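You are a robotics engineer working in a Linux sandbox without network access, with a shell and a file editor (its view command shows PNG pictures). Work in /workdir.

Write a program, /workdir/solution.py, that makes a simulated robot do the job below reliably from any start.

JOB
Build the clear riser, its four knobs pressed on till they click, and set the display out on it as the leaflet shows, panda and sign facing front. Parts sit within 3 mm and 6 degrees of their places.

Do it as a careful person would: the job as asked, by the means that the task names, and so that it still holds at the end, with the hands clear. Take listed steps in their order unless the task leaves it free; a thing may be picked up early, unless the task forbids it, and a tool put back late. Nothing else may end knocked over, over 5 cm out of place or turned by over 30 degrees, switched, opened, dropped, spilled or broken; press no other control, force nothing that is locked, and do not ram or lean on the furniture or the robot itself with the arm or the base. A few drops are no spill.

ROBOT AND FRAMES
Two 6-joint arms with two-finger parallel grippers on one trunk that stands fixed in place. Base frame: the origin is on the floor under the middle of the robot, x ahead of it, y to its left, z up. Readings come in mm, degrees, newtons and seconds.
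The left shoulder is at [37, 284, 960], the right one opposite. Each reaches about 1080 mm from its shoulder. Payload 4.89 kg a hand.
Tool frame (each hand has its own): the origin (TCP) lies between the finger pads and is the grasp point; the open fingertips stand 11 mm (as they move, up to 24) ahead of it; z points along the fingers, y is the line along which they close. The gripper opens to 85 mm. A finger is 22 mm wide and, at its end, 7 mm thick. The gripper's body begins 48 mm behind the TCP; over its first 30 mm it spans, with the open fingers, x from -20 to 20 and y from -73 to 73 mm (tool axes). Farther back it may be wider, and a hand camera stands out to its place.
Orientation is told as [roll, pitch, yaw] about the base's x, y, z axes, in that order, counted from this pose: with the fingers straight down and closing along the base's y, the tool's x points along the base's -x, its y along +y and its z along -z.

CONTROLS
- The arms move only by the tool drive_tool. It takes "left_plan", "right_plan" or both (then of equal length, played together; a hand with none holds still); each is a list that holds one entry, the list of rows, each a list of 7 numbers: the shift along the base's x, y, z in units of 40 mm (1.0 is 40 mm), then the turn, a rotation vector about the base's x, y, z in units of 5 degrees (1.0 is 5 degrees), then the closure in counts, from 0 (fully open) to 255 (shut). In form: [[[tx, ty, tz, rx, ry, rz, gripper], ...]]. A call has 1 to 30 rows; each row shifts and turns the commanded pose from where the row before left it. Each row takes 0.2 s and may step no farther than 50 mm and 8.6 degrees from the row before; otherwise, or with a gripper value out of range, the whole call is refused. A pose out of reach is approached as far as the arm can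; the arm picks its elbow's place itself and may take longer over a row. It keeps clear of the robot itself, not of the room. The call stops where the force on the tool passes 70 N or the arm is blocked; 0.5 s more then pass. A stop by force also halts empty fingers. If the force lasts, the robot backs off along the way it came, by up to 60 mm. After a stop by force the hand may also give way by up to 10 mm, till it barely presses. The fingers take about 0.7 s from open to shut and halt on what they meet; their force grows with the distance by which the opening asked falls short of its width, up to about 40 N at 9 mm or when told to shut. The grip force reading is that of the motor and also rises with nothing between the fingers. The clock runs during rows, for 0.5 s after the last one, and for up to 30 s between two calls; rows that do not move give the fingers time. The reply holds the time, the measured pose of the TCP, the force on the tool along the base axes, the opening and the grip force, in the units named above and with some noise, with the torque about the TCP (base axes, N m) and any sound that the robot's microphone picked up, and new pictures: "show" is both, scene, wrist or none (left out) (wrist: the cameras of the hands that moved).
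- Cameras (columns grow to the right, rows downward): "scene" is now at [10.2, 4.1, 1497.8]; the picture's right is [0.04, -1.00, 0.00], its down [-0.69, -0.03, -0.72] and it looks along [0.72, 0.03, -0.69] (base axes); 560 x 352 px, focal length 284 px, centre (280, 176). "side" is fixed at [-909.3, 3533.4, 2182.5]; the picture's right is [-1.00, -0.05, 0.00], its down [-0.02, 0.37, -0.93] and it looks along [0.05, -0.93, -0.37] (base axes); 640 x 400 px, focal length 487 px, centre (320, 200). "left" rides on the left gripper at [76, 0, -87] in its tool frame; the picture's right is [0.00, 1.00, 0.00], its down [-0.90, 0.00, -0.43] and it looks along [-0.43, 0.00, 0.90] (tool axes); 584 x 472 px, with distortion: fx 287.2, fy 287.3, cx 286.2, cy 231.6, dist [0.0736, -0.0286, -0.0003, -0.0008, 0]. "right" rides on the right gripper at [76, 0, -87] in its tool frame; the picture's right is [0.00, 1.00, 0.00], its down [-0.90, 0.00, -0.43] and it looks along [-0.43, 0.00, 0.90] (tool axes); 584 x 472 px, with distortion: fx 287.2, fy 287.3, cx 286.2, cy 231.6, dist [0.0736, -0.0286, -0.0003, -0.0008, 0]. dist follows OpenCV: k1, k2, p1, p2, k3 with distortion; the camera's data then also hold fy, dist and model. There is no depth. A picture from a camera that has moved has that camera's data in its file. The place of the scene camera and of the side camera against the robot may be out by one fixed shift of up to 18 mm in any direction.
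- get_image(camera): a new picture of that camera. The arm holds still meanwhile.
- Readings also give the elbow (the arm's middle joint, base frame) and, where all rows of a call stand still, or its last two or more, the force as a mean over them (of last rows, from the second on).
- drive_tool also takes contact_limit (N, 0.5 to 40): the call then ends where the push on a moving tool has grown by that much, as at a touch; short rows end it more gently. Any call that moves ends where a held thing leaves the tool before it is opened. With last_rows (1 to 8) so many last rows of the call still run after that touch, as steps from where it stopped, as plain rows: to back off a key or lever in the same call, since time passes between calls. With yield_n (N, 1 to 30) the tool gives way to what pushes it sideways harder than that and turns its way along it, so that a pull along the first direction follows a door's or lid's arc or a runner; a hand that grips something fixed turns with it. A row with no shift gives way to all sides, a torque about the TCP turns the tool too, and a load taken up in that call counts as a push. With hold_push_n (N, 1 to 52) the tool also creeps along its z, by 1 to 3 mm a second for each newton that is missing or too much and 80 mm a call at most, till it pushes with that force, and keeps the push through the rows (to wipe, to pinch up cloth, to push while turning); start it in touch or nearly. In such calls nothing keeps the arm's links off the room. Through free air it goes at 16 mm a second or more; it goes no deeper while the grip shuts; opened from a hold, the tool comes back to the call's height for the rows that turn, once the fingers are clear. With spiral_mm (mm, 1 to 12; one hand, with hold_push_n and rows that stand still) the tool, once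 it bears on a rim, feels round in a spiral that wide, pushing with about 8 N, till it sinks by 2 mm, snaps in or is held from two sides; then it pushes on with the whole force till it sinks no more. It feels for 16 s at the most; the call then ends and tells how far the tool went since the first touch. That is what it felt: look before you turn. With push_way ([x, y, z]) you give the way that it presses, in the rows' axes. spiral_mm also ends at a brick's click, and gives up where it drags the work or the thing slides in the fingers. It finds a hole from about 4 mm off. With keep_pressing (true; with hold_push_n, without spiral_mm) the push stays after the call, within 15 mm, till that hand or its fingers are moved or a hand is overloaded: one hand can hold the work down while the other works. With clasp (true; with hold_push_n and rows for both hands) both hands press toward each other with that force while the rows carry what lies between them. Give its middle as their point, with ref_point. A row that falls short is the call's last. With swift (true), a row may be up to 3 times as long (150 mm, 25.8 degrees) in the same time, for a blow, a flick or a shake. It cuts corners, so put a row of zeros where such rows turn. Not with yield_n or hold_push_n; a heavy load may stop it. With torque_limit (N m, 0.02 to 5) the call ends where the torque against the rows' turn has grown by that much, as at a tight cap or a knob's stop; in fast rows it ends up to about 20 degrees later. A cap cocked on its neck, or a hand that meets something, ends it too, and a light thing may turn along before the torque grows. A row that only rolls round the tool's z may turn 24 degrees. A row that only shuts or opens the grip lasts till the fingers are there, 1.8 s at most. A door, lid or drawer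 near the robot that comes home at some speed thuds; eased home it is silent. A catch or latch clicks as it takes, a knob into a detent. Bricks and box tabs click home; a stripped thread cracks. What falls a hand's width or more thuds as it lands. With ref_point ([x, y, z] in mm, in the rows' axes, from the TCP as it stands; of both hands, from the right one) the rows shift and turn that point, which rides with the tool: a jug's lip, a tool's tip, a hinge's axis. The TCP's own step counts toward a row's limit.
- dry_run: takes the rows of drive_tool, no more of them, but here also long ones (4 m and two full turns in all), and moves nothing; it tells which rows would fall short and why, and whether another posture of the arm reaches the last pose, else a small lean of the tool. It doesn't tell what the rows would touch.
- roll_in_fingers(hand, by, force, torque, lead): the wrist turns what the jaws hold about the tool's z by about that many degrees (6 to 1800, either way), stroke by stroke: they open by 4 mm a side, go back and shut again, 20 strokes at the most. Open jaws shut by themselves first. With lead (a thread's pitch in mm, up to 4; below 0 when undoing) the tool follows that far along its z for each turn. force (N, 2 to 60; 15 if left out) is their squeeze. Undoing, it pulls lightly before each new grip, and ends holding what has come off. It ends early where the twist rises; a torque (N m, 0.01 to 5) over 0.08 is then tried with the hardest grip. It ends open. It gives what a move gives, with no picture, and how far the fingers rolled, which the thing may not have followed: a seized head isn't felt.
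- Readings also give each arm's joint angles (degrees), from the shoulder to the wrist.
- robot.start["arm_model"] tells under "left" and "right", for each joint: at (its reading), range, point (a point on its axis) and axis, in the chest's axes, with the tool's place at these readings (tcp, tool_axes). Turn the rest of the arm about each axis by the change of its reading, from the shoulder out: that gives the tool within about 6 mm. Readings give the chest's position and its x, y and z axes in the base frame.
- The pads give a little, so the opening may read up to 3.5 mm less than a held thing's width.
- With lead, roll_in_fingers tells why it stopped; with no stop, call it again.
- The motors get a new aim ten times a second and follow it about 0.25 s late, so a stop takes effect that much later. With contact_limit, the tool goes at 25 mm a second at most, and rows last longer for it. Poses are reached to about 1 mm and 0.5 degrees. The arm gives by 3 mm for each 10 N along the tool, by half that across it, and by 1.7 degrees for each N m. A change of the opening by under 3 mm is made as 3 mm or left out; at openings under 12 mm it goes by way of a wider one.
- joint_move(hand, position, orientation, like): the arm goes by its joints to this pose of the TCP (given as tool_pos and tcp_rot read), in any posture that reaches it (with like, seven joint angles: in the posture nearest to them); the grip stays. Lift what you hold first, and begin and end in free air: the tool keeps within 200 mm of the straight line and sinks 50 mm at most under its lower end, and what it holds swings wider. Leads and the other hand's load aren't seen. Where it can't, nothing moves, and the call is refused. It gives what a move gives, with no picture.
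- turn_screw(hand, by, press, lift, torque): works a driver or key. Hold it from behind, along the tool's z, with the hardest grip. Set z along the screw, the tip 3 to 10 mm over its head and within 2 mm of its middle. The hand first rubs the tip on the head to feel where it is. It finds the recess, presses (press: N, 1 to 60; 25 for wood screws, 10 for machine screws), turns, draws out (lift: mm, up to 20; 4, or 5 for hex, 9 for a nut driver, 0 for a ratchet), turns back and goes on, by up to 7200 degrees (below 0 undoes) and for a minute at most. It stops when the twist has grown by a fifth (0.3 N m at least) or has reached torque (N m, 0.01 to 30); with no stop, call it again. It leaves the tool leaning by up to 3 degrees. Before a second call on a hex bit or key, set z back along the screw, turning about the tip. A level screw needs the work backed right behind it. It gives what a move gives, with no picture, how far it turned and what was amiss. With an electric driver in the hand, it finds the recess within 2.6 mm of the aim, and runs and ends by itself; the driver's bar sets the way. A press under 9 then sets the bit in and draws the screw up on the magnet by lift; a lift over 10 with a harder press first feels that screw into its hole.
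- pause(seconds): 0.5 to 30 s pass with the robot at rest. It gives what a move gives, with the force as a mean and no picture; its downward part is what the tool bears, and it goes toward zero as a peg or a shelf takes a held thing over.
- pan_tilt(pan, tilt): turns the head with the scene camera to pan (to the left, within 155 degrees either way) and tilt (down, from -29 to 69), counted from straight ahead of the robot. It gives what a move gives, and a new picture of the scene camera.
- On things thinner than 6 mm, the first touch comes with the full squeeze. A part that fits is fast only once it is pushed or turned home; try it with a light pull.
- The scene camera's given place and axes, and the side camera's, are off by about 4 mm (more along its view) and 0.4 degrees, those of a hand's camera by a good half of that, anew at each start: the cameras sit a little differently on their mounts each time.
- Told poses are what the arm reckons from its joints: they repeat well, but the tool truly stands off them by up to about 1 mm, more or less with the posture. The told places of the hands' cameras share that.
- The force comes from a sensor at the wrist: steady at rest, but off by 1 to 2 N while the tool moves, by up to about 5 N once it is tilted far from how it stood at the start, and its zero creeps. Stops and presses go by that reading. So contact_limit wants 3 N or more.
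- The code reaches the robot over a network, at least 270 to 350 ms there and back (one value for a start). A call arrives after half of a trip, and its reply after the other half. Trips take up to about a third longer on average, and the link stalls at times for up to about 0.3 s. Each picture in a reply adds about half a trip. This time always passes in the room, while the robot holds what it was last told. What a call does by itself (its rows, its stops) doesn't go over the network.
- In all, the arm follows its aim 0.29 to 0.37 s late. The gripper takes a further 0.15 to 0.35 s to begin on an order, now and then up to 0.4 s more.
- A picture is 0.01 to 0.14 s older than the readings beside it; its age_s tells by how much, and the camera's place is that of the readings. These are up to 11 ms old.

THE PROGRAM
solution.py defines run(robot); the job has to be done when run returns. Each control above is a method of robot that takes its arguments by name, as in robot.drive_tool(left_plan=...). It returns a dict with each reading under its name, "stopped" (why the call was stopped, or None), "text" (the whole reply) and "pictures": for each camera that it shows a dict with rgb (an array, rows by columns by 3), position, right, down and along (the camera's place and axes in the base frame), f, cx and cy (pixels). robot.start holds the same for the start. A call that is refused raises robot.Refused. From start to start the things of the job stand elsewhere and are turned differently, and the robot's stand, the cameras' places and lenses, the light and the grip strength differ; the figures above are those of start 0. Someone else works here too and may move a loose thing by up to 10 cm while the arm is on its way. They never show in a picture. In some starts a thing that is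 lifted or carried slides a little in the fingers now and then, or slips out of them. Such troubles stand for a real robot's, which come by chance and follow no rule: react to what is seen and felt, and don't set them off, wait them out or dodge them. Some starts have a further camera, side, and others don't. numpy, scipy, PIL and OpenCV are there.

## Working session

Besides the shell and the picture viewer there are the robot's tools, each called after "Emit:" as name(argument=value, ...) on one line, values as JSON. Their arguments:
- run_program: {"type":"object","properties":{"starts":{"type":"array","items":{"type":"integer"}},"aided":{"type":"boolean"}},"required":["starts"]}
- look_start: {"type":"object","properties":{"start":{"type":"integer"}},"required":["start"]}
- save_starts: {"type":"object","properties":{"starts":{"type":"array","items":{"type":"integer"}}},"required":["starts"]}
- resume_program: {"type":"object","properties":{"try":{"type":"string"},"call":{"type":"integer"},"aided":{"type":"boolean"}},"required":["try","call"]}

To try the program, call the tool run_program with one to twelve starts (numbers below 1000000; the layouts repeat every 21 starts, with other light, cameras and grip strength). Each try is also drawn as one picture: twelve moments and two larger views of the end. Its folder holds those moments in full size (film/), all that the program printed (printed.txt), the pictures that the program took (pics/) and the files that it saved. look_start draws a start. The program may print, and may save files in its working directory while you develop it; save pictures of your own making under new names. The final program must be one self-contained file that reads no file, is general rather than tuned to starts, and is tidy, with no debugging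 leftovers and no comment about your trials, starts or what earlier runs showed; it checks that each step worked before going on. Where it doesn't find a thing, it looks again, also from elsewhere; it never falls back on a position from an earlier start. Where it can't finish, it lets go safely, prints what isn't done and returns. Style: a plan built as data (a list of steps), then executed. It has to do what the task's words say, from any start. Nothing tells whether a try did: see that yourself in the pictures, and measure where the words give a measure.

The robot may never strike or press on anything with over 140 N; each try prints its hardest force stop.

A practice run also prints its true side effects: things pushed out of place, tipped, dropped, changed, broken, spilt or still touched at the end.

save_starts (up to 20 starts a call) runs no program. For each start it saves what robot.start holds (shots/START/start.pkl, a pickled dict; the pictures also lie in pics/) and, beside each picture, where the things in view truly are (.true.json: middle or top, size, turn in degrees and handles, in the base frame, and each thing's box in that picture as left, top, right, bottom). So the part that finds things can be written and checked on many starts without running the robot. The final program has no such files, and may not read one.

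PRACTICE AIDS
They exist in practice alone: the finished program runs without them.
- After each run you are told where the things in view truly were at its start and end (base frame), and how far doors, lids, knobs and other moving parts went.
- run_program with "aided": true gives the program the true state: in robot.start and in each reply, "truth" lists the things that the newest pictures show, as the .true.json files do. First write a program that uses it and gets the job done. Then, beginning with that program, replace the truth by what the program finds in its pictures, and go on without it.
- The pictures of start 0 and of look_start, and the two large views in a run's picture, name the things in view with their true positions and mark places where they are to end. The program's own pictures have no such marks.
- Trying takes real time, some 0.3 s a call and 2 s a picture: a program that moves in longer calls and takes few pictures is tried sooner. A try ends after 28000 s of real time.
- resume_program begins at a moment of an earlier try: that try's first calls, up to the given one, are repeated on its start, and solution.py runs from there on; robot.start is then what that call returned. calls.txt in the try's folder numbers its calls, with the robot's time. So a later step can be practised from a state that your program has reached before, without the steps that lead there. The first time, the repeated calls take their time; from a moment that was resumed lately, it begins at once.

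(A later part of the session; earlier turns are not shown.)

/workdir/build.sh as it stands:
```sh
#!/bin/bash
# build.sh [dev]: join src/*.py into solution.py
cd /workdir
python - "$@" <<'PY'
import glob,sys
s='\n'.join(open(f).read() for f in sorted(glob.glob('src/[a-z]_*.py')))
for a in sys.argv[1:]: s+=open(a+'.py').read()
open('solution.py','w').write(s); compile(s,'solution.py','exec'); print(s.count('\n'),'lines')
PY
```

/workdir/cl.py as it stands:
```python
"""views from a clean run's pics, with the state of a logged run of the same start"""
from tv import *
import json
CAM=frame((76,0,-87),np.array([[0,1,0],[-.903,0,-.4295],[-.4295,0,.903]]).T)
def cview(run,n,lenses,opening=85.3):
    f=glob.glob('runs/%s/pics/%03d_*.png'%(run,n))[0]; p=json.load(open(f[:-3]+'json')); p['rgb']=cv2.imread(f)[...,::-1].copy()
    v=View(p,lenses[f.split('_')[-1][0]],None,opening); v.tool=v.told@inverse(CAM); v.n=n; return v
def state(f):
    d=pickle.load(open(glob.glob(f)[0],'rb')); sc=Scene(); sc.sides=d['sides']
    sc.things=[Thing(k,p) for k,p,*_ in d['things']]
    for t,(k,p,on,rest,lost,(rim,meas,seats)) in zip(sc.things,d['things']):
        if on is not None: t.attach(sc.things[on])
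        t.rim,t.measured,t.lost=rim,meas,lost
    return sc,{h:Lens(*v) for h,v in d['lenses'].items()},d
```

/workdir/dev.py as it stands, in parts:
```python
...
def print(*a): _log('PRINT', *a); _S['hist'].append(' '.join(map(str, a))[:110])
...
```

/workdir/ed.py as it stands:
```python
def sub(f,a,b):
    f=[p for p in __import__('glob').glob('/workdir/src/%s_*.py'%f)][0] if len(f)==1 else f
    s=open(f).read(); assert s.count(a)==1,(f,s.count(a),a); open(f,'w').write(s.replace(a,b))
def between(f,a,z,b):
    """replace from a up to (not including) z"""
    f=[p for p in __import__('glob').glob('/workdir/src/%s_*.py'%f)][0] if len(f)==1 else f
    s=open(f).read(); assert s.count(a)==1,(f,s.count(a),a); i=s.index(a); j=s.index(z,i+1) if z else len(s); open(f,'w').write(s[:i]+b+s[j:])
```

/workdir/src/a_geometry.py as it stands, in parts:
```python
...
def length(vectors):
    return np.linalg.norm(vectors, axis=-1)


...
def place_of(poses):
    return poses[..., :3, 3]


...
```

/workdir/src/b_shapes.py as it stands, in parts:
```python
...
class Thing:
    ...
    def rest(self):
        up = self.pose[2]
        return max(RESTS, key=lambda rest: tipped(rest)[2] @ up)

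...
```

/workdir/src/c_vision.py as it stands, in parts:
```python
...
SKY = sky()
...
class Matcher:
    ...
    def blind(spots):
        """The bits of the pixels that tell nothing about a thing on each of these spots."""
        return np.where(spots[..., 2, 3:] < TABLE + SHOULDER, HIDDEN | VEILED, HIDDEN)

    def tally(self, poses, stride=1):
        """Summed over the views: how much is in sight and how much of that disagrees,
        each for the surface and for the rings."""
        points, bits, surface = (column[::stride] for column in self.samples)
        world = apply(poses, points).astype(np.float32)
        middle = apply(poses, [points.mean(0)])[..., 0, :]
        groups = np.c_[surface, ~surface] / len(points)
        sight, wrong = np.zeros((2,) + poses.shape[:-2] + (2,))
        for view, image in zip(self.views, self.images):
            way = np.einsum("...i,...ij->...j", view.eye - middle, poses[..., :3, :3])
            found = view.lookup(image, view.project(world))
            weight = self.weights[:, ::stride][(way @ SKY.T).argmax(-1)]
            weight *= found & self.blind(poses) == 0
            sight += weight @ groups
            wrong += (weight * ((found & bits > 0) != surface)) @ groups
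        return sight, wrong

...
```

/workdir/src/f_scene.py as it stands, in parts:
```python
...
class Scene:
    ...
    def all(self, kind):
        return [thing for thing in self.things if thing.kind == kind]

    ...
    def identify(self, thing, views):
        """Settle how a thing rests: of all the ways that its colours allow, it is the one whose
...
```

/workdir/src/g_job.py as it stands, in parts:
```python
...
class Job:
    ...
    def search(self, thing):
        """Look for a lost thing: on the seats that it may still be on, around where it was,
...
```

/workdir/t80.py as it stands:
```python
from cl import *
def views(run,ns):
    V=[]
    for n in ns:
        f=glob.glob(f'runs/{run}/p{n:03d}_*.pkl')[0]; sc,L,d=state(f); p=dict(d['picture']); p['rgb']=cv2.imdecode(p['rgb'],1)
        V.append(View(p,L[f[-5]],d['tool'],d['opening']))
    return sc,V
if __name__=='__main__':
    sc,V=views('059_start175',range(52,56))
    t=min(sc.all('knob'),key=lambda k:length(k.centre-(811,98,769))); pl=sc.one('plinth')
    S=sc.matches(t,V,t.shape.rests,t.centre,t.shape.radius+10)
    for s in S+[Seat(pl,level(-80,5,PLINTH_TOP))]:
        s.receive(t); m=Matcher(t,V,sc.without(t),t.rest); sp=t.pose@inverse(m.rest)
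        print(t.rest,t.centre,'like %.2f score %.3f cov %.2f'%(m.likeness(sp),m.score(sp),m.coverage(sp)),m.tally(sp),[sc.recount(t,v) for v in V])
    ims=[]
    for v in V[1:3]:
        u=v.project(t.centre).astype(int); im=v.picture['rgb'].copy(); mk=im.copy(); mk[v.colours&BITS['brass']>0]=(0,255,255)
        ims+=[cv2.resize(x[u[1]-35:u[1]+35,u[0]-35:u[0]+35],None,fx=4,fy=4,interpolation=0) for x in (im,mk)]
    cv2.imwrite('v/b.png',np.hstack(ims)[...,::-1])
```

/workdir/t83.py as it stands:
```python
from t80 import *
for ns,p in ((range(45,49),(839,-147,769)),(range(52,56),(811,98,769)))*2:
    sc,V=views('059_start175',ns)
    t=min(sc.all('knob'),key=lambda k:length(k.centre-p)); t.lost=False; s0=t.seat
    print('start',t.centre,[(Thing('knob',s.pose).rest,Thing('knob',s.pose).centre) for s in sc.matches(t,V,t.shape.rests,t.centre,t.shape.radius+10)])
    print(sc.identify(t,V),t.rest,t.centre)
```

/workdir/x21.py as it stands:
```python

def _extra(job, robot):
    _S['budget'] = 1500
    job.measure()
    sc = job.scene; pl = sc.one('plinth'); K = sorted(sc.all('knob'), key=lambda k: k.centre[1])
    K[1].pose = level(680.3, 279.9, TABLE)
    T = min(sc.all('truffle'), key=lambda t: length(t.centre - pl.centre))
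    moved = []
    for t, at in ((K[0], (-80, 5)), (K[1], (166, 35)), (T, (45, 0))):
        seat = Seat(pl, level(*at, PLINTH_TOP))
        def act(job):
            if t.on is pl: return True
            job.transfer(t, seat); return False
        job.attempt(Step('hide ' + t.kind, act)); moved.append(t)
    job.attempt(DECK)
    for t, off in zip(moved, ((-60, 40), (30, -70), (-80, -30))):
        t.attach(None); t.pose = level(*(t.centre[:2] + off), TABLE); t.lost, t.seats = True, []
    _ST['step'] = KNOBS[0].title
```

```bash
cd /workdir && python - <<'EOF'
from ed import *
sub('c','''            weight = self.weights[:, ::stride][(way @ SKY.T).argmax(-1)]
            weight *= found & self.blind(poses) == 0
''','''            facing = self.weights[:, ::stride][(way @ SKY.T).argmax(-1)]
            weight = facing * (found & self.blind(poses) == 0)
''')
EOF
python t83.py; python t81.py; grep -nE "[-+*/&|]= " src/*.py | grep -v "self.knocks\|misses\|tries" | cut -c1-130
```

```text
start [ 839.6 -147.7  770. ] [('lying 0', array([ 840.4, -147. ,  770. ])), ('upright', array([ 840. , -147.5,  769. ]))]
True upright [ 839.7 -149.   769. ]
start [808.9  95.4 770. ] [('lying 0', array([812.4,  97.4, 770. ])), ('upright', array([814.5,  98. , 769. ]))]
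True upright [811.3  97.9 769. ]
start [ 839.6 -147.7  770. ] [('lying 0', array([ 840.4, -147. ,  770. ])), ('upright', array([ 840. , -147.5,  769. ]))]
True upright [ 839.7 -149.   769. ]
start [808.9  95.4 770. ] [('lying 0', array([812.4,  97.4, 770. ])), ('upright', array([814.5,  98. , 769. ]))]
True upright [811.3  97.9 769. ]
023_start19 184 knob logged upright  0.0 no truth 2.0s | e0 upright 74/0.84; e2 upright 74/0.84; e6 upright 74/0.84;
023_start19 193 knob logged upright  0.0 no truth 2.5s | e0 upright 73/0.84; e2 upright 73/0.84; e6 upright 73/0.84;
023_start19 202 knob logged upright  0.0 no truth 2.1s | e0 upright 79/0.85; e2 upright 79/0.85; e6 upright 79/0.85;
057_start175 6 knob logged upside down  -180.0 no truth 2.9s | e0 upside down 73/0.69; e2 upside down 73/0.69; e6 upside down 73/0.69;
058_start175 13 knob logged upside down  -180.0 no truth 2.9s | e0 upside down 66/0.69; e2 upside down 66/0.69; e6 upside down 66/0.69;
059_start175 38 truffle logged upright w -0.0 tilt 0.0/0 2.7s | e0 upright 162/0.80; e2 upright 162/0.80; e6 upright 162/0.80;
059_start175 45 knob logged upright  -0.0 no truth 1.6s | e0 upright 69/0.62; e2 upright 69/0.62; e6 upright 69/0.62;
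059_start175 52 knob logged lying 0 w 0.0 tilt 90.0/0 1.6s | e0 upright 87/0.62; e2 upright 87/0.62; e6 upright 87/0.62;
src/b_shapes.py:145:                    bare &= ~other.contains(points)
src/b_shapes.py:163:    parts += [drum("", 3.9, at=at, **flat) for at in POST_HOLES]
src/b_shapes.py:165:        parts += [drum(colour, 19.6, at=(x, y), **flat),
src/b_shapes.py:193:    walls += [slab("", 25, 1.5, 0, 20, (0, y), role="clear") for y in (-49.3, 49.3)]
src/b_shapes.py:203:        parts += [egg("black", (side * 13.1, 0.6, 73.2), (5.6, 2.7, 5.8)),
src/c_vision.py:132:            match &= (saturation >= saturations[0]) & (saturation <= saturations[1])
src/c_vision.py:133:            match &= (value >= values[0]) & (value <= values[1])
src/c_vision.py:136:            bits[match] |= BITS[name]
src/c_vision.py:188:    ring += outward / length(outward)[:, None] * (5 + shape.radius / 25)
src/c_vision.py:193:        weights *= ~part.crossed(points, ways[:, None], 0, 1e3)
src/c_vision.py:194:        ring_weights *= ~part.crossed(apply(inverse(pose), ring), ways[:, None], -1e3, 1e3)
src/c_vision.py:229:            sight += weight @ groups
src/c_vision.py:230:            wrong += (weight * ((found & bits > 0) != surface)) @ groups
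src/c_vision.py:251:            counts += np.bincount((drawn + patch)[window], minlength=3)
src/c_vision.py:310:            seen &= ~solid.crossed(local[0], local[1:] - local[0], 0, 1)
src/c_vision.py:327:    ridge *= at(0)[..., 0] > at(-14)[..., 0] / 2 + at(14)[..., 0] / 2
src/c_vision.py:339:    good &= ~view.lookup(hidden, pixels) & ~view.lookup(hidden, found)
src/c_vision.py:449:    shoulders *= abs(np.arange(len(poses)) - tips.argmax()) < 18
src/d_space.py:20:    link /= length(link)[..., None]
src/d_space.py:228:    cost += 1.5 * (-tools[..., 2, 0]).clip(min=0) + 30 * tools[..., 2, 1] ** 2
src/d_space.py:230:    cost[possible] += relief.crowding(tools[possible], gripper_skin(round(opening)))
src/e_hands.py:18:        self.clicked |= "snap" in reply["text"] or "click" in reply["text"]
src/e_hands.py:45:            rows += [np.r_[shift / 40, turn / 5] / count] * count
src/f_scene.py:69:                over &= spots[..., 2] < top
src/f_scene.py:86:                allowed &= length(spots[..., :2] - point[:2]) > (45 if thing.kind == "post" else 15)
src/g_job.py:73:            views += self.overview(side)
src/g_job.py:84:        self.scene.things += [Thing("sign", holder.pose @ level(0, 0, 6, front), holder, 12)]
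src/g_job.py:85:        self.scene.things += [Thing("post", rack.pose @ level(x, y, 5), rack, 13)
src/g_job.py:451:        places += np.c_[bulge_x, bulge_y, 0 * index][:, None] * np.sin(np.pi * share)[:, None]
src/g_job.py:457:        cost += 0.7 * self.scene.in_the_way(thing, paths[:, -1:], 25)[1].sum(1)
```

```bash
cd /workdir && cat > t84.py <<'EOF'
from t80 import *
import re
n=bad=0
for lg in sorted(glob.glob('runs/04[2-9]*/log.txt')+glob.glob('runs/05[0-5]*/log.txt')):
    pics=[]; run=lg.split('/')[1]
    for l in open(lg).read().split('\n'):
        m=re.search(r'look p(\d+)_examine',l)
        if m: pics.append(int(m[1]))
        m=re.search(r'identify ([a-z ]+) (True|False) ([a-z 0-9]+) \[\s*(\S+)\s+(\S+)\s+(\S+?)\s*\](.*)',l)
        if not m or m[1]=='post': continue
        p=np.array([float(x) for x in m.group(4,5,6)])
        try: sc,V=views(run,pics[-4:])
        except Exception: continue
        t=min(sc.all(m[1]),key=lambda k:length(place_of(k.pose)-p)); t.lost=False
        ok=sc.identify(t,V); n+=1
        if str(bool(ok))!=m[2] or t.rest.split()[0]!=m[3].split()[0] or length(place_of(t.pose)-p)>2.5:
            bad+=1; print(run,pics[-4],m[1],'was',m[2],m[3],p,m[7][:60],'now',ok,t.rest,place_of(t.pose),flush=True)
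print('cases',n,'changed',bad)
EOF
OMP_NUM_THREADS=1 nohup python t84.py > v/t84.txt 2>&1 &
sed -i '/K\[1\].pose = level/d' x21.py; python rs.py 055_start175 98 x21
```

```text
2334 lines
resume at call 781 lay the deck on the posts
```

Emit:
resume_program(try="054_start175", call=213, aided=true)

```text
start 175: the program ran to its end; ended at 2307 s after 577 calls; force stops 0; side effects: none; picture: runs/060_start175/film.png
truly, at the start (base frame, mm): riser plinth middle [865.0, -21.0, 756.0], turned -91.0 degrees; riser post middle [902.0, 451.0, 801.0], turned -87.0 degrees; riser post middle [904.0, 403.0, 801.0], turned -87.0 degrees; riser post middle [907.0, 355.0, 801.0], turned -87.0 degrees; riser post middle [909.0, 307.0, 801.0], turned -87.0 degrees; clear riser deck middle [678.0, 46.0, 755.0], turned -94.0 degrees; small cocoa tub middle [788.0, -397.0, 784.0], turned -48.0 degrees; small cocoa tub middle [656.0, -419.0, 784.0], turned -171.0 degrees; panda ornament middle [871.0, -351.0, 780.0], turned 104.0 degrees; oblong sweet dish middle [1058.0, -297.0, 750.0], turned 175.0 degrees; foil truffle middle [943.0, -277.0, 750.0], turned -143.0 degrees; foil truffle middle [1013.0, -386.0, 750.0], turned -180.0 degrees; foil truffle middle [912.0, -417.0, 750.0], turned -93.0 degrees; roast sample tin middle [694.0, 343.0, 771.0], turned 82.0 degrees; roast sample tin middle [696.0, 276.0, 771.0], turned -31.0 degrees; roast sample tin middle [807.0, 493.0, 771.0], turned -12.0 degrees
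truly, at the end (base frame, mm): riser plinth middle [806.0, 18.0, 756.0], turned -91.0 degrees; riser post middle [802.0, -145.0, 803.0], turned -121.0 degrees; riser post middle [805.0, 181.0, 803.0], turned -106.0 degrees; riser post middle [878.0, -145.0, 803.0], turned -152.0 degrees; clear riser deck middle [841.0, 19.0, 860.0], turned -91.0 degrees; small cocoa tub middle [840.0, 130.0, 894.0], turned -91.0 degrees; small cocoa tub middle [840.0, 60.0, 894.0], turned -91.0 degrees; panda ornament middle [839.0, -11.0, 890.0], turned -91.0 degrees; oblong sweet dish middle [838.0, -85.0, 860.0], turned -91.0 degrees; foil truffle middle [1013.0, -386.0, 750.0], turned -180.0 degrees; foil truffle middle [912.0, -417.0, 750.0], turned -93.0 degrees; roast sample tin middle [702.0, 410.0, 771.0], turned 81.0 degrees; roast sample tin middle [652.0, 310.0, 771.0], turned -31.0 degrees; roast sample tin middle [770.0, -270.0, 771.0], turned -71.0 degrees; cocoa sign middle [745.0, -92.0, 790.0], turned -90.0 degrees; riser knob middle [878.0, -145.0, 859.0], turned -113.0 degrees
7 setbacks; ['Stopped the truffle is nowhere to be seen']
```

```bash
cd /workdir; cat v/t84.txt; grep -E "discover|identify|PRINT|STEP" runs/060_start175/log.txt | awk '$1>800' | grep -v "STEP press" | cut -c1-150 | tail -62;  ls runs/060_start175/*.pkl | sed 's/.*\///; s/.pkl//' | tail -62 | tr '\n' ' '
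```

```text
042_start129 165 dish was False upside down [ 723.2 -333.4  760. ]  170.4 no truth 1.2s now False upside down [ 723.3 -325.4  760. ]
042_start129 294 truffle was True lying 0 [ 849.5 -141.   864.8]  -167.0 no truth 3.2s now True upright [ 868.1 -139.4  854. ]
042_start129 303 truffle was True lying 0 [ 850.6 -141.4  864.8]  -176.4 no truth 3.3s now True upright [ 868.1 -139.4  854. ]
cases 86 changed 3
 813.1   discover knob True lying 0 like 0.38 [816.6 100.3 770. ] -144.1 err [-30.6 243.1   1. ] yaw -0.0 tilt 90.0/0 0.4s
 834.7   identify knob True upright [811.8  97.4 760. ] -0.0 err [-28.2 245.4  -0. ] yaw 0.0 tilt 0.0/0 1.7s
 904.2   identify orange tin True upright [651.  309.2 740. ] 0.0 err [-1.  -0.8 -0.2] yaw 0.0 tilt 0.0/0 0.6s
 971.5   identify yellow tin True upright [701.1 409.6 740. ] 0.0 err [-0.9 -0.4 -0.2] yaw -0.0 tilt 0.0/0 0.6s
1043.7   identify knob True upright [649.9  99.5 740. ] 0.0 err [-190.1  247.5  -20. ] yaw 0.0 tilt 0.0/0 1.9s
1074.2 STEP set knob 2 on its post call 175
1145.3   identify knob True upright [ 840.3 -249.8  740. ] 0.0 err [ 0.3  0.2 -0. ] yaw 0.0 tilt 0.0/0 1.9s
1175.5 STEP set knob 3 on its post call 208
1207.2 STEP set knob 4 on its post call 221
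1342.0 STEP measure the riser call 281
1353.1 STEP set the green tub on its mark call 286
1390.4 STEP set the red tub on its mark call 300
1429.3 STEP set the dish on its mark call 314
1458.0 STEP set the panda on its mark call 326
1495.9 STEP lay truffle 1 in the dish call 339
1566.7   identify blue tin True upright [ 770.1 -269.9  740. ] 0.0 err [ 0.1  0.1 -0.2] yaw -0.0 tilt 0.0/0 0.6s
1610.8 PRINT lay truffle 1 in the dish: the fingers did not close on the truffle as they should; trying again
1627.5   discover truffle True lying 0 like 0.63 [797.7 -30.9 770.8] 26.3 err [-0.6  0.4  0.8] yaw 0.0 tilt 90.0/0 0.4s
1649.1   identify truffle True upright [807.  -26.8 760. ] 0.0 err [-0.   0.2 -0.3] yaw -0.0 tilt 0.0/0 3.0s
1694.2 PRINT lay truffle 1 in the dish: the fingers did not close on the truffle as they should; trying again
1710.8   discover truffle True lying 0 like 0.64 [797.5 -24.1 770.8] -16.0 err [-0.2  0.2  0.8] yaw -0.0 tilt 90.0/0 0.4s
1732.4   identify truffle True upright [807.  -26.8 760. ] 0.0 err [-0.   0.2 -0.3] yaw -0.0 tilt 0.0/0 3.1s
1777.1 PRINT lay truffle 1 in the dish: the fingers did not close on the truffle as they should; trying again
1793.8   discover truffle True lying 0 like 0.61 [797.1 -26.  770.8] -2.0 err [-0.2  0.6  0.8] yaw 0.0 tilt 90.0/0 0.4s
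1815.4   identify truffle True upright [807.  -26.6 760. ] 0.0 err [-0.   0.4 -0.3] yaw -0.0 tilt 0.0/0 3.2s
1861.6 PRINT lay truffle 1 in the dish: the fingers did not close on the truffle as they should; trying again
1878.2   discover truffle True lying 0 like 0.61 [796.8 -29.5 770.8] 7.1 err [-0.5  0.8  0.8] yaw 0.0 tilt 90.0/0 0.4s
1899.8   identify truffle True upright [806.9 -28.7 760. ] 0.0 err [-0.1  0.3 -0.3] yaw -0.0 tilt 0.0/0 3.2s
1945.4 PRINT lay truffle 1 in the dish: the fingers did not close on the truffle as they should; trying again
1962.0   discover truffle True lying 0 like 0.63 [797.4 -32.6 770.8] 25.4 err [-0.8  0.5  0.8] yaw 0.0 tilt 90.0/0 0.4s
1983.6   identify truffle True upright [806.9 -29.  760. ] 0.0 err [-0.1  0.  -0.3] yaw -0.0 tilt 0.0/0 3.2s
2031.3 PRINT lay truffle 1 in the dish: the fingers did not close on the truffle as they should; trying again
2047.9   discover truffle True lying 0 like 0.64 [799.1 -30.6 770.8] 24.9 err [-1.1  1.5  0.8] yaw 0.0 tilt 90.0/0 0.4s
2069.5   identify truffle True upright [808.6 -27.6 760. ] 0.0 err [-0.4  0.4 -0.3] yaw -0.0 tilt 0.0/0 3.2s
2111.7 PRINT lay truffle 1 in the dish: the truffle slipped out of the fingers; trying again
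2135.1   discover truffle False upright like 0.77 [759.1  22.  808.4] -0.3 err [ 20.1 -52.   62.1] yaw -0.0 tilt 0.1/108 0.3s
2160.0   discover truffle False upright like 0.77 [759.1  22.  808.4] -0.3 err [ 20.1 -52.   62.1] yaw -0.0 tilt 0.1/108 0.5s
2175.1   discover truffle False upright like 0.77 [759.1  22.  808.4] -0.3 err [ 20.1 -52.   62.1] yaw -0.0 tilt 0.1/108 0.2s
2192.7   discover truffle False upright like 0.77 [759.1  22.  808.4] -0.3 err [ 20.1 -52.   62.1] yaw -0.0 tilt 0.1/108 0.2s
2210.3   discover truffle False upright like 0.77 [759.1  22.  808.4] -0.3 err [ 20.1 -52.   62.1] yaw -0.0 tilt 0.1/108 0.2s
2228.1   discover truffle False upright like 0.77 [759.1  22.  808.4] -0.3 err [ 20.1 -52.   62.1] yaw -0.0 tilt 0.1/108 0.2s
2247.4   discover truffle False upright like 0.77 [759.1  22.  808.4] -0.3 err [ 20.1 -52.   62.1] yaw -0.0 tilt 0.1/108 0.2s
2265.0   discover truffle False upright like 0.77 [759.1  22.  808.4] -0.3 err [ 20.1 -52.   62.1] yaw -0.0 tilt 0.1/108 0.2s
2282.7   discover truffle False upright like 0.77 [759.1  22.  808.4] -0.3 no truth 0.2s
2300.5   discover truffle False upright like 0.77 [759.1  22.  808.4] -0.3 no truth 0.2s
2306.1 PRINT Stopped the truffle is nowhere to be seen
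2306.1 PRINT GRADE BAD tin far y0 t0; BAD tin far y0 t0; BAD tin far y0 t0; BAD knob far y0 t0; BAD knob far y0 t0; BAD knob far y0 t0; truffle unseen
p097_examine_r p098_examine_r p099_lookouts_r p100_lookouts_r p101_lookouts_r p102_examine_r p103_examine_r p104_examine_r p105_examine_r p106_lookouts_r p107_lookouts_r p108_lookouts_r p109_examine_r p110_examine_r p111_examine_r p112_examine_r p113_lookouts_r p114_lookouts_r p115_lookouts_r p116_examine_r p117_examine_r p118_examine_r p119_examine_r p120_lookouts_r p121_lookouts_r p122_lookouts_r p123_examine_r p124_examine_r p125_examine_r p126_examine_r p127_lookouts_r p128_lookouts_r p129_lookouts_r p130_examine_r p131_examine_r p132_examine_r p133_examine_r p134_lookouts_l p135_lookouts_l p136_lookouts_l p137_overview_l p138_overview_l p139_overview_l p140_overview_r p141_overview_r p142_overview_r p143_lookouts_r p144_lookouts_r p145_lookouts_r p146_lookouts_r p147_lookouts_r p148_lookouts_r p149_lookouts_r p150_lookouts_r p151_lookouts_l p152_lookouts_l p153_lookouts_l p154_lookouts_l p155_lookouts_l p156_lookouts_l p157_lookouts_l p158_lookouts_l 
```

```bash
cd /workdir && printf 'def run(robot):\n    pass\n' > solution.py
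```

```text
(no output)
```

Emit:
resume_program(try="054_start175", call=1, aided=true)

```text
start 175: the program ran to its end; ended at 3 s after 0 calls; force stops 0; side effects: none; picture: runs/061_start175/film.png
truly, at the start (base frame, mm): riser plinth middle [865.0, -21.0, 756.0], turned -91.0 degrees; riser post middle [902.0, 451.0, 801.0], turned -87.0 degrees; riser post middle [904.0, 403.0, 801.0], turned -87.0 degrees; riser post middle [907.0, 355.0, 801.0], turned -87.0 degrees; riser post middle [909.0, 307.0, 801.0], turned -87.0 degrees; clear riser deck middle [678.0, 46.0, 755.0], turned -94.0 degrees; small cocoa tub middle [788.0, -397.0, 784.0], turned -48.0 degrees; small cocoa tub middle [656.0, -419.0, 784.0], turned -171.0 degrees; panda ornament middle [871.0, -351.0, 780.0], turned 104.0 degrees; oblong sweet dish middle [1058.0, -297.0, 750.0], turned 175.0 degrees; foil truffle middle [943.0, -277.0, 750.0], turned -143.0 degrees; foil truffle middle [1013.0, -386.0, 750.0], turned -180.0 degrees; foil truffle middle [912.0, -417.0, 750.0], turned -93.0 degrees; roast sample tin middle [694.0, 343.0, 771.0], turned 82.0 degrees; roast sample tin middle [696.0, 276.0, 771.0], turned -31.0 degrees; roast sample tin middle [807.0, 493.0, 771.0], turned -12.0 degrees
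truly, at the end (base frame, mm): riser plinth middle [865.0, -21.0, 756.0], turned -91.0 degrees; riser post middle [902.0, 451.0, 801.0], turned -87.0 degrees; riser post middle [904.0, 403.0, 801.0], turned -87.0 degrees; riser post middle [907.0, 355.0, 801.0], turned -87.0 degrees; riser post middle [909.0, 307.0, 801.0], turned -87.0 degrees; clear riser deck middle [678.0, 46.0, 755.0], turned -94.0 degrees; small cocoa tub middle [788.0, -397.0, 784.0], turned -48.0 degrees; small cocoa tub middle [656.0, -419.0, 784.0], turned -171.0 degrees; panda ornament middle [871.0, -351.0, 780.0], turned 104.0 degrees; oblong sweet dish middle [1058.0, -297.0, 750.0], turned 175.0 degrees; foil truffle middle [1013.0, -386.0, 750.0], turned -180.0 degrees; foil truffle middle [912.0, -417.0, 750.0], turned -93.0 degrees; roast sample tin middle [694.0, 343.0, 771.0], turned 82.0 degrees; roast sample tin middle [696.0, 276.0, 771.0], turned -31.0 degrees; roast sample tin middle [807.0, 493.0, 771.0], turned -12.0 degrees; cocoa sign middle [650.0, -258.0, 776.0], turned -102.0 degrees
```

```bash
cd /workdir && cp solution_054.py solution.py && awk '$1>1566 && $1<1615' runs/060_start175/log.txt | grep -v "plan" | cut -c1-180; awk '$1>1566 && $1<1615' runs/060_start175/log.txt | grep plan | tail -2 | cut -c1-170; grep -B5 "did not close\|truffle slipped" runs/060_start175/log.txt | grep -E " 4 d \[0. 0. 0.\] g (19|20)" | cut -c1-150; awk '$1>2090 && $1<2115' runs/060_start175/log.txt | cut -c1-200
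```

```text
1566.7   #356 r 16 d [50.1 -9.2  0. ] g 0  -> [790.1, -304.8, 857.5] F [0.1, -0.8, -0.3] w 85.2 0.0 
1566.7   look p091_examine_r 
1566.7   identify blue tin True upright [ 770.1 -269.9  740. ] 0.0 err [ 0.1  0.1 -0.2] yaw -0.0 tilt 0.0/0 0.6s
1589.1   #358 r 20 d [-70.6 356.7   9.6] g 170  -> [719.1, 51.8, 867.0] F [-0.2, -0.7, 0.9] w 28.8 0.0 
1590.4   #359 r 2 d [0.4 0.1 0. ] g 170  -> [720.1, 51.9, 867.1] F [-0.4, -0.7, 0.6] w 28.8 0.0 
1592.1   #360 r 4 d [ -0.6  -0.  -12.3] g 170 {'contact_limit': 6} -> [719.3, 51.9, 854.5] F [-0.2, -0.4, 0.9] w 28.8 0.0 
1598.9   #361 r 30 d [ 67.5 -67.3 -66.4] g 170 {'contact_limit': 6} -> [785.3, -14.0, 788.3] F [-0.5, 0.5, 1.0] w 28.8 0.2 
1600.0   #362 r 1 d [ 2.2 -2.2 -2.2] g 170 {'contact_limit': 6} -> [787.4, -15.9, 786.6] F [-0.3, -0.1, 1.2] w 28.8 0.0 
1602.1   #363 r 4 d [0. 0. 0.] g 198  -> [788.4, -16.2, 786.4] F [-0.7, -0.1, 0.7] w 18.8 0.1 
1604.4   #364 r 4 d [0. 0. 0.] g 170  -> [788.4, -16.2, 786.4] F [-0.5, -0.1, 0.7] w 28.8 0.1 
1608.5   #365 r 16 d [-69.1  68.1  68.1] g 170  -> [719.0, 51.4, 853.9] F [0.0, -0.1, 0.4] w 28.8 0.0 
1610.8   #366 r 7 d [ 69.4 -67.6 112.4] g 170  -> [788.2, -16.1, 966.4] F [-0.4, 0.6, 0.8] w 28.8 0.0 
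1610.8 PRINT lay truffle 1 in the dish: the fingers did not close on the truffle as they should; trying again
1566.7   plan truffle upright [806.3 -27.6 760. ] -> [650. -20. 740.] R c29.3 w21 o28 | lean 55 roll -133 spare 156 | lean 55 roll -72 spare 165 0.5s
1602.1   #363 r 4 d [0. 0. 0.] g 198  -> [788.4, -16.2, 786.4] F [-0.7, -0.1, 0.7] w 18.8 0.1 
1685.9   #387 r 4 d [0. 0. 0.] g 198  -> [787.8, -14.9, 786.6] F [-0.9, 0.5, 1.4] w 19.2 0.2 
1768.5   #410 r 4 d [0. 0. 0.] g 198  -> [789.2, -16.3, 785.4] F [-0.6, 0.4, 0.8] w 20.0 0.9 
1852.9   #434 r 4 d [0. 0. 0.] g 198  -> [788.0, -18.0, 786.8] F [-0.8, 0.2, 1.4] w 19.2 0.0 
1936.9   #457 r 4 d [0. 0. 0.] g 198  -> [789.1, -18.5, 786.0] F [-0.3, 0.4, 1.5] w 20.0 2.0 
2022.4   #481 r 4 d [0. 0. 0.] g 198  -> [791.1, -17.2, 786.7] F [-0.6, -0.1, 1.2] w 19.6 2.2 
2108.8   #505 r 4 d [0. 0. 0.] g 198  -> [792.5, -18.8, 786.9] F [-0.7, -0.1, 1.1] w 20.4 17.6 
2095.0   #500 r 16 d [-90.8  87.1 -82.6] g 170  -> [721.3, 52.5, 885.5] F [0.1, 0.3, 1.0] w 28.4 0.0 
2096.2   #501 r 2 d [ 0.6 -0.7  0. ] g 170  -> [722.3, 51.3, 884.9] F [-0.3, 0.1, 0.5] w 28.4 0.0 
2098.7   #502 r 8 d [ -0.4   0.5 -30.1] g 170 {'contact_limit': 6} -> [721.4, 52.6, 855.1] F [0.0, 0.1, 1.0] w 28.4 0.0 
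2105.6   #503 r 30 d [ 67.7 -68.  -66.9] g 170 {'contact_limit': 6} -> [790.6, -16.6, 788.9] F [-0.5, 0.0, 1.3] w 28.4 0.1 
2106.7   #504 r 1 d [ 2.3 -2.3 -2.2] g 170 {'contact_limit': 6} -> [792.5, -18.8, 786.8] F [-0.7, 0.2, 0.8] w 28.4 0.1 
2108.8   #505 r 4 d [0. 0. 0.] g 198  -> [792.5, -18.8, 786.9] F [-0.7, -0.1, 1.1] w 20.4 17.6 
2111.7   #506 r 17 d [-71.1  71.4  68.2] g 198  -> [743.3, 31.3, 835.3] F [-0.2, 0.1, 0.2] w 14.4 0.1 stopped in row 12: the held thing left the tool; the commanded pose is now the measured one
2111.7 PRINT lay truffle 1 in the dish: the truffle slipped out of the fingers; trying again
2113.8   #507 r 6 d [-21.9  21.3  19.8] g 198  -> [721.5, 52.3, 855.6] F [0.3, 0.0, 0.5] w 18.8 0.1 
```

```bash
cd /workdir && ls && wc -l src/*.py && cmp solution.py solution_054.py && echo same && diff -r src src_054 | head -400
```

```text
ba.py
ba2.py
base.py
both.sh
build.sh
cal0.pkl
cal0b.pkl
cl.py
dev.py
drop.py
droppost.py
dump.py
e1.py
e2.py
ed.py
ex.py
f2.py
f3.py
f4.py
fall.py
fit.py
fr.py
grade054.py
id014.pkl
kin.py
lens010.pkl
lg.py
lg.sh
m1.py
m2.py
m3.py
meas.py
mock.py
mont.py
mp.py
off.py
ortho.py
p1.py
p2.py
p3.py
peek.py
pics
pr.sh
r1.py
r2.py
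r3.py
r4.py
rs.py
runs
sh.py
shots
shp.py
solution.py
solution_045.py
solution_052.py
solution_054.py
src
src_010
src_013
src_015
src_017
src_023
src_025
src_028
src_032
src_037
src_041
src_045
src_050
src_052
src_054
start0
t1.py
t10.py
t11.py
t12.py
t13.py
t14.py
t15.py
t16.py
t17.py
t18.py
t19.py
t2.py
t20.py
t21.py
t22.py
t23.py
t24.py
t25.py
t26.py
t27.py
t28.py
t29.py
t3.py
t30.py
t31.py
t32.py
t33.py
t34.py
t35.py
t36.py
t37.py
t38.py
t39.py
t4.py
t40.py
t41.py
t42.py
t43.py
t44.py
t45.py
t46.py
t47.py
t48.py
t49.py
t5.py
t50.py
t51.py
t52.py
t53.py
t54.py
t55.py
t56.py
t57.py
t58.py
t59.py
t6.py
t60.py
t61.py
t62.py
t63.py
t64.py
t65.py
t66.py
t67.py
t68.py
t69.py
t7.py
t70.py
t71.py
t72.py
t73.py
t74.py
t75.py
t76.py
t77.py
t78.py
t8.py
t80.py
t81.py
t82.py
t83.py
t84.py
t9.py
tumb.py
tv.py
under.py
under2.py
v
worlds.pkl
x1.py
x10.py
x11.py
x12.py
x13.py
x14.py
x15.py
x16.py
x2.py
x20.py
x21.py
x3.py
x4.py
x5.py
x6.py
x7.py
x8.py
x9.py
   126 src/a_geometry.py
   362 src/b_shapes.py
   480 src/c_vision.py
   276 src/d_space.py
   112 src/e_hands.py
   214 src/f_scene.py
   656 src/g_job.py
  2226 total
same
diff -r src/c_vision.py src_054/c_vision.py
227,228c227,228
<             facing = self.weights[:, ::stride][(way @ SKY.T).argmax(-1)]
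<             weight = facing * (found & self.blind(poses) == 0)
---
>             weight = self.weights[:, ::stride][(way @ SKY.T).argmax(-1)]
>             weight *= found & self.blind(poses) == 0
diff -r src/d_space.py src_054/d_space.py
70,71c70
<     """The height of the things over each millimetre of the table, widened by even margins.
<     Seen along an `up` that slants, it leaves room under what overhangs."""
---
>     """The height of the things over each millimetre of the table, widened by even margins."""
74,76c73
<     def __init__(self, things, up=Z):
<         self.up, slope = up, Z - up / up[2]
<         self.shear = frame(-TABLE * slope, np.eye(3) + np.outer(slope, Z))
---
>     def __init__(self, things):
78,79c75,76
<         for part in [part.moved(self.shear @ thing.pose) for thing in things
<                      for part in thing.shape.parts if part.role not in ("print", "line")]:
---
>         for part in [part.moved(thing.pose) for thing in things for part in thing.shape.parts
>                      if part.role not in ("print", "line")]:
107c104
<             world = apply(self.shear @ batch, body[:, :3])
---
>             world = apply(batch, body[:, :3])
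243d239
<     up: np.ndarray          # the direction from which the hand comes in
266c262
<                               poses[last, column] @ inverse(poses[first, column]), before.up))
---
>                               poses[last, column] @ inverse(poses[first, column])))
diff -r src/e_hands.py src_054/e_hands.py
11d10
<         self.entry = None           # the pose from which it has reached in under something
67,77d65
< 
<     def reach_in(self, goal):
<         """Go aslant to the goal, or till the tool meets something; returns how far short it is."""
<         self.entry = self.tool
<         self.play(self.rows([goal], 4), contact_limit=6)
<         return length(place_of(self.tool) - place_of(goal))
< 
<     def back_out(self):
<         if self.entry is not None:
<             self.go([self.entry], 8)
<         self.entry = None
diff -r src/f_scene.py src_054/f_scene.py
60,61c60,61
<     def grounds(self, thing, step):
<         """Grids of the spots on which the thing could lie, each with what is under its spots."""
---
>     def ground(self, thing, step):
>         """A grid of the spots on which the thing could lie, and what is under each."""
64c64
<         for base in sorted(self.without(*self.riders(thing)), key=lambda base: base.pose[2, 3]):
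---
>         for base in self.without(*self.riders(thing)):
70,72d69
<                 if base.kind == "deck" and base.on:
<                     beneath = np.ix_(over.any(1), over.any(0))
<                     yield spots[beneath], under[beneath]
74c71
<         yield spots, under
---
>         return spots, under
77c74
<         """For each way of resting, the seats that suit the thing's colours best: within a
---
>         """For each way of resting, the seat that suits the thing's colours best: within a
80,81c77,80
<         matchers = [Matcher(thing, views, self.without(*self.riders(thing)), rest)
<                     for rest in rests]
---
>         spots, under = self.ground(thing, step)
>         allowed = (self.inland(spots) > 8) & (length(spots[..., :2] - near[:2]) < within)
>         for point in skip:
>             allowed &= length(spots[..., :2] - point[:2]) > (45 if thing.kind == "post" else 15)
83,86c82,83
<         for (spots, under), matcher in product(self.grounds(thing, step), matchers):
<             allowed = (self.inland(spots) > 8) & (length(spots[..., :2] - near[:2]) < within)
<             for point in skip:
<                 allowed &= length(spots[..., :2] - point[:2]) > (45 if thing.kind == "post" else 15)
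---
>         for rest in rests:
>             matcher = Matcher(thing, views, self.without(*self.riders(thing)), rest)
diff -r src/g_job.py src_054/g_job.py
10,13c10
< TINS = [f"{colour} tin" for colour in SOCKETS]
< PEGS = ["post", *TINS]                          # these can stick in their holes
< # The directions from which a hand may reach in under the deck, and from how far.
< SLANTS, REACH_IN = (about(Z, np.arange(60, 301, 15)) @ about(Y, 55))[:, :3, 2], 120
---
> PEGS = ["post", *[f"{colour} tin" for colour in SOCKETS]]     # these can stick in their holes
31d27
<         hand.back_out()
205c201
<     def plan(self, thing, goal, start=None, up=Z):
---
>     def plan(self, thing, goal, start=None):
211c207
<         before = Relief(others + self.scene.riders(thing)[hollow:], up)
---
>         before = Relief(others + self.scene.riders(thing)[hollow:])
217,220c213,215
<         seen, aslant = thing.stack[-1], move.up[2] < 1
<         outside = frame(REACH_IN * aslant * move.up)
<         self.travel(hand, outside @ planned @ move.grasp)
<         if seen.kind != "post" and not aslant:      # else it hardly shows from here
---
>         self.travel(hand, planned @ move.grasp)
>         seen = thing.stack[-1]
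>         if seen.kind != "post":             # a lying post hardly shows from here
228c223
<         if hand.lower(outside @ grip, limit=6) > 2.5 or aslant and hand.reach_in(grip) > 4:
---
>         if hand.lower(grip, limit=6) > 2.5:
269,276c264,266
<         beside, width = frame(6 * hand.tool[:3, 1] + rim * Z) @ goal, hand.opening
<         for _ in range(2):
<             hand.rise(rim + 6)
<             if hand.opening < width - 5:    # a post has sunk in, leaving them only its thin end
<                 return
<             above, slid = height() - rim, max(hand.lower(beside @ hand.grasp, 45), 0)
<             if slid < above - 2:            # else it has slid on and was not lifted clear
<                 break
---
>         hand.rise(rim + 6)
>         beside = frame(6 * hand.tool[:3, 1] + rim * Z) @ goal
>         slid = max(hand.lower(beside @ hand.grasp, 45), 0)
352c342
<         elif not (self.relay(thing, None if fallen else seat.pose) or self.fish(thing)):
---
>         elif not self.relay(thing, None if fallen else seat.pose):
355c345
<     def relay(self, thing, goal=None, reserved=(), up=Z):
---
>     def relay(self, thing, goal=None, reserved=()):
364c354
<             move = self.plan(thing, seat.pose, up=up)
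---
>             move = self.plan(thing, seat.pose)
376,389d365
< 
<     def fish(self, thing):
<         """If the thing has got under the deck, do the next thing toward fetching it out: reach
<         in for it aslant, or take out what stands before it. Tells whether anything was done."""
<         plinth = self.scene.one("deck").on
<         if plinth is None or thing.on is not plinth:
<             return False
<         costs = [grasp_cost(thing, Relief(self.scene.without(thing), up)) for up in SLANTS]
<         if np.isfinite(min(costs)) and self.relay(thing, up=SLANTS[np.argmin(costs)]):
<             return True
<         gaps = {other: length(other.centre - thing.centre) for other in self.scene.without(thing)
<                 if other.on is plinth and other.kind in ("sign", *TINS)}
<         near = [other for other in sorted(gaps, key=gaps.get) if gaps[other] < 120]
<         return self.clear(near, [Thing("plinth", plinth.pose @ level(0, -150, 0))])
```

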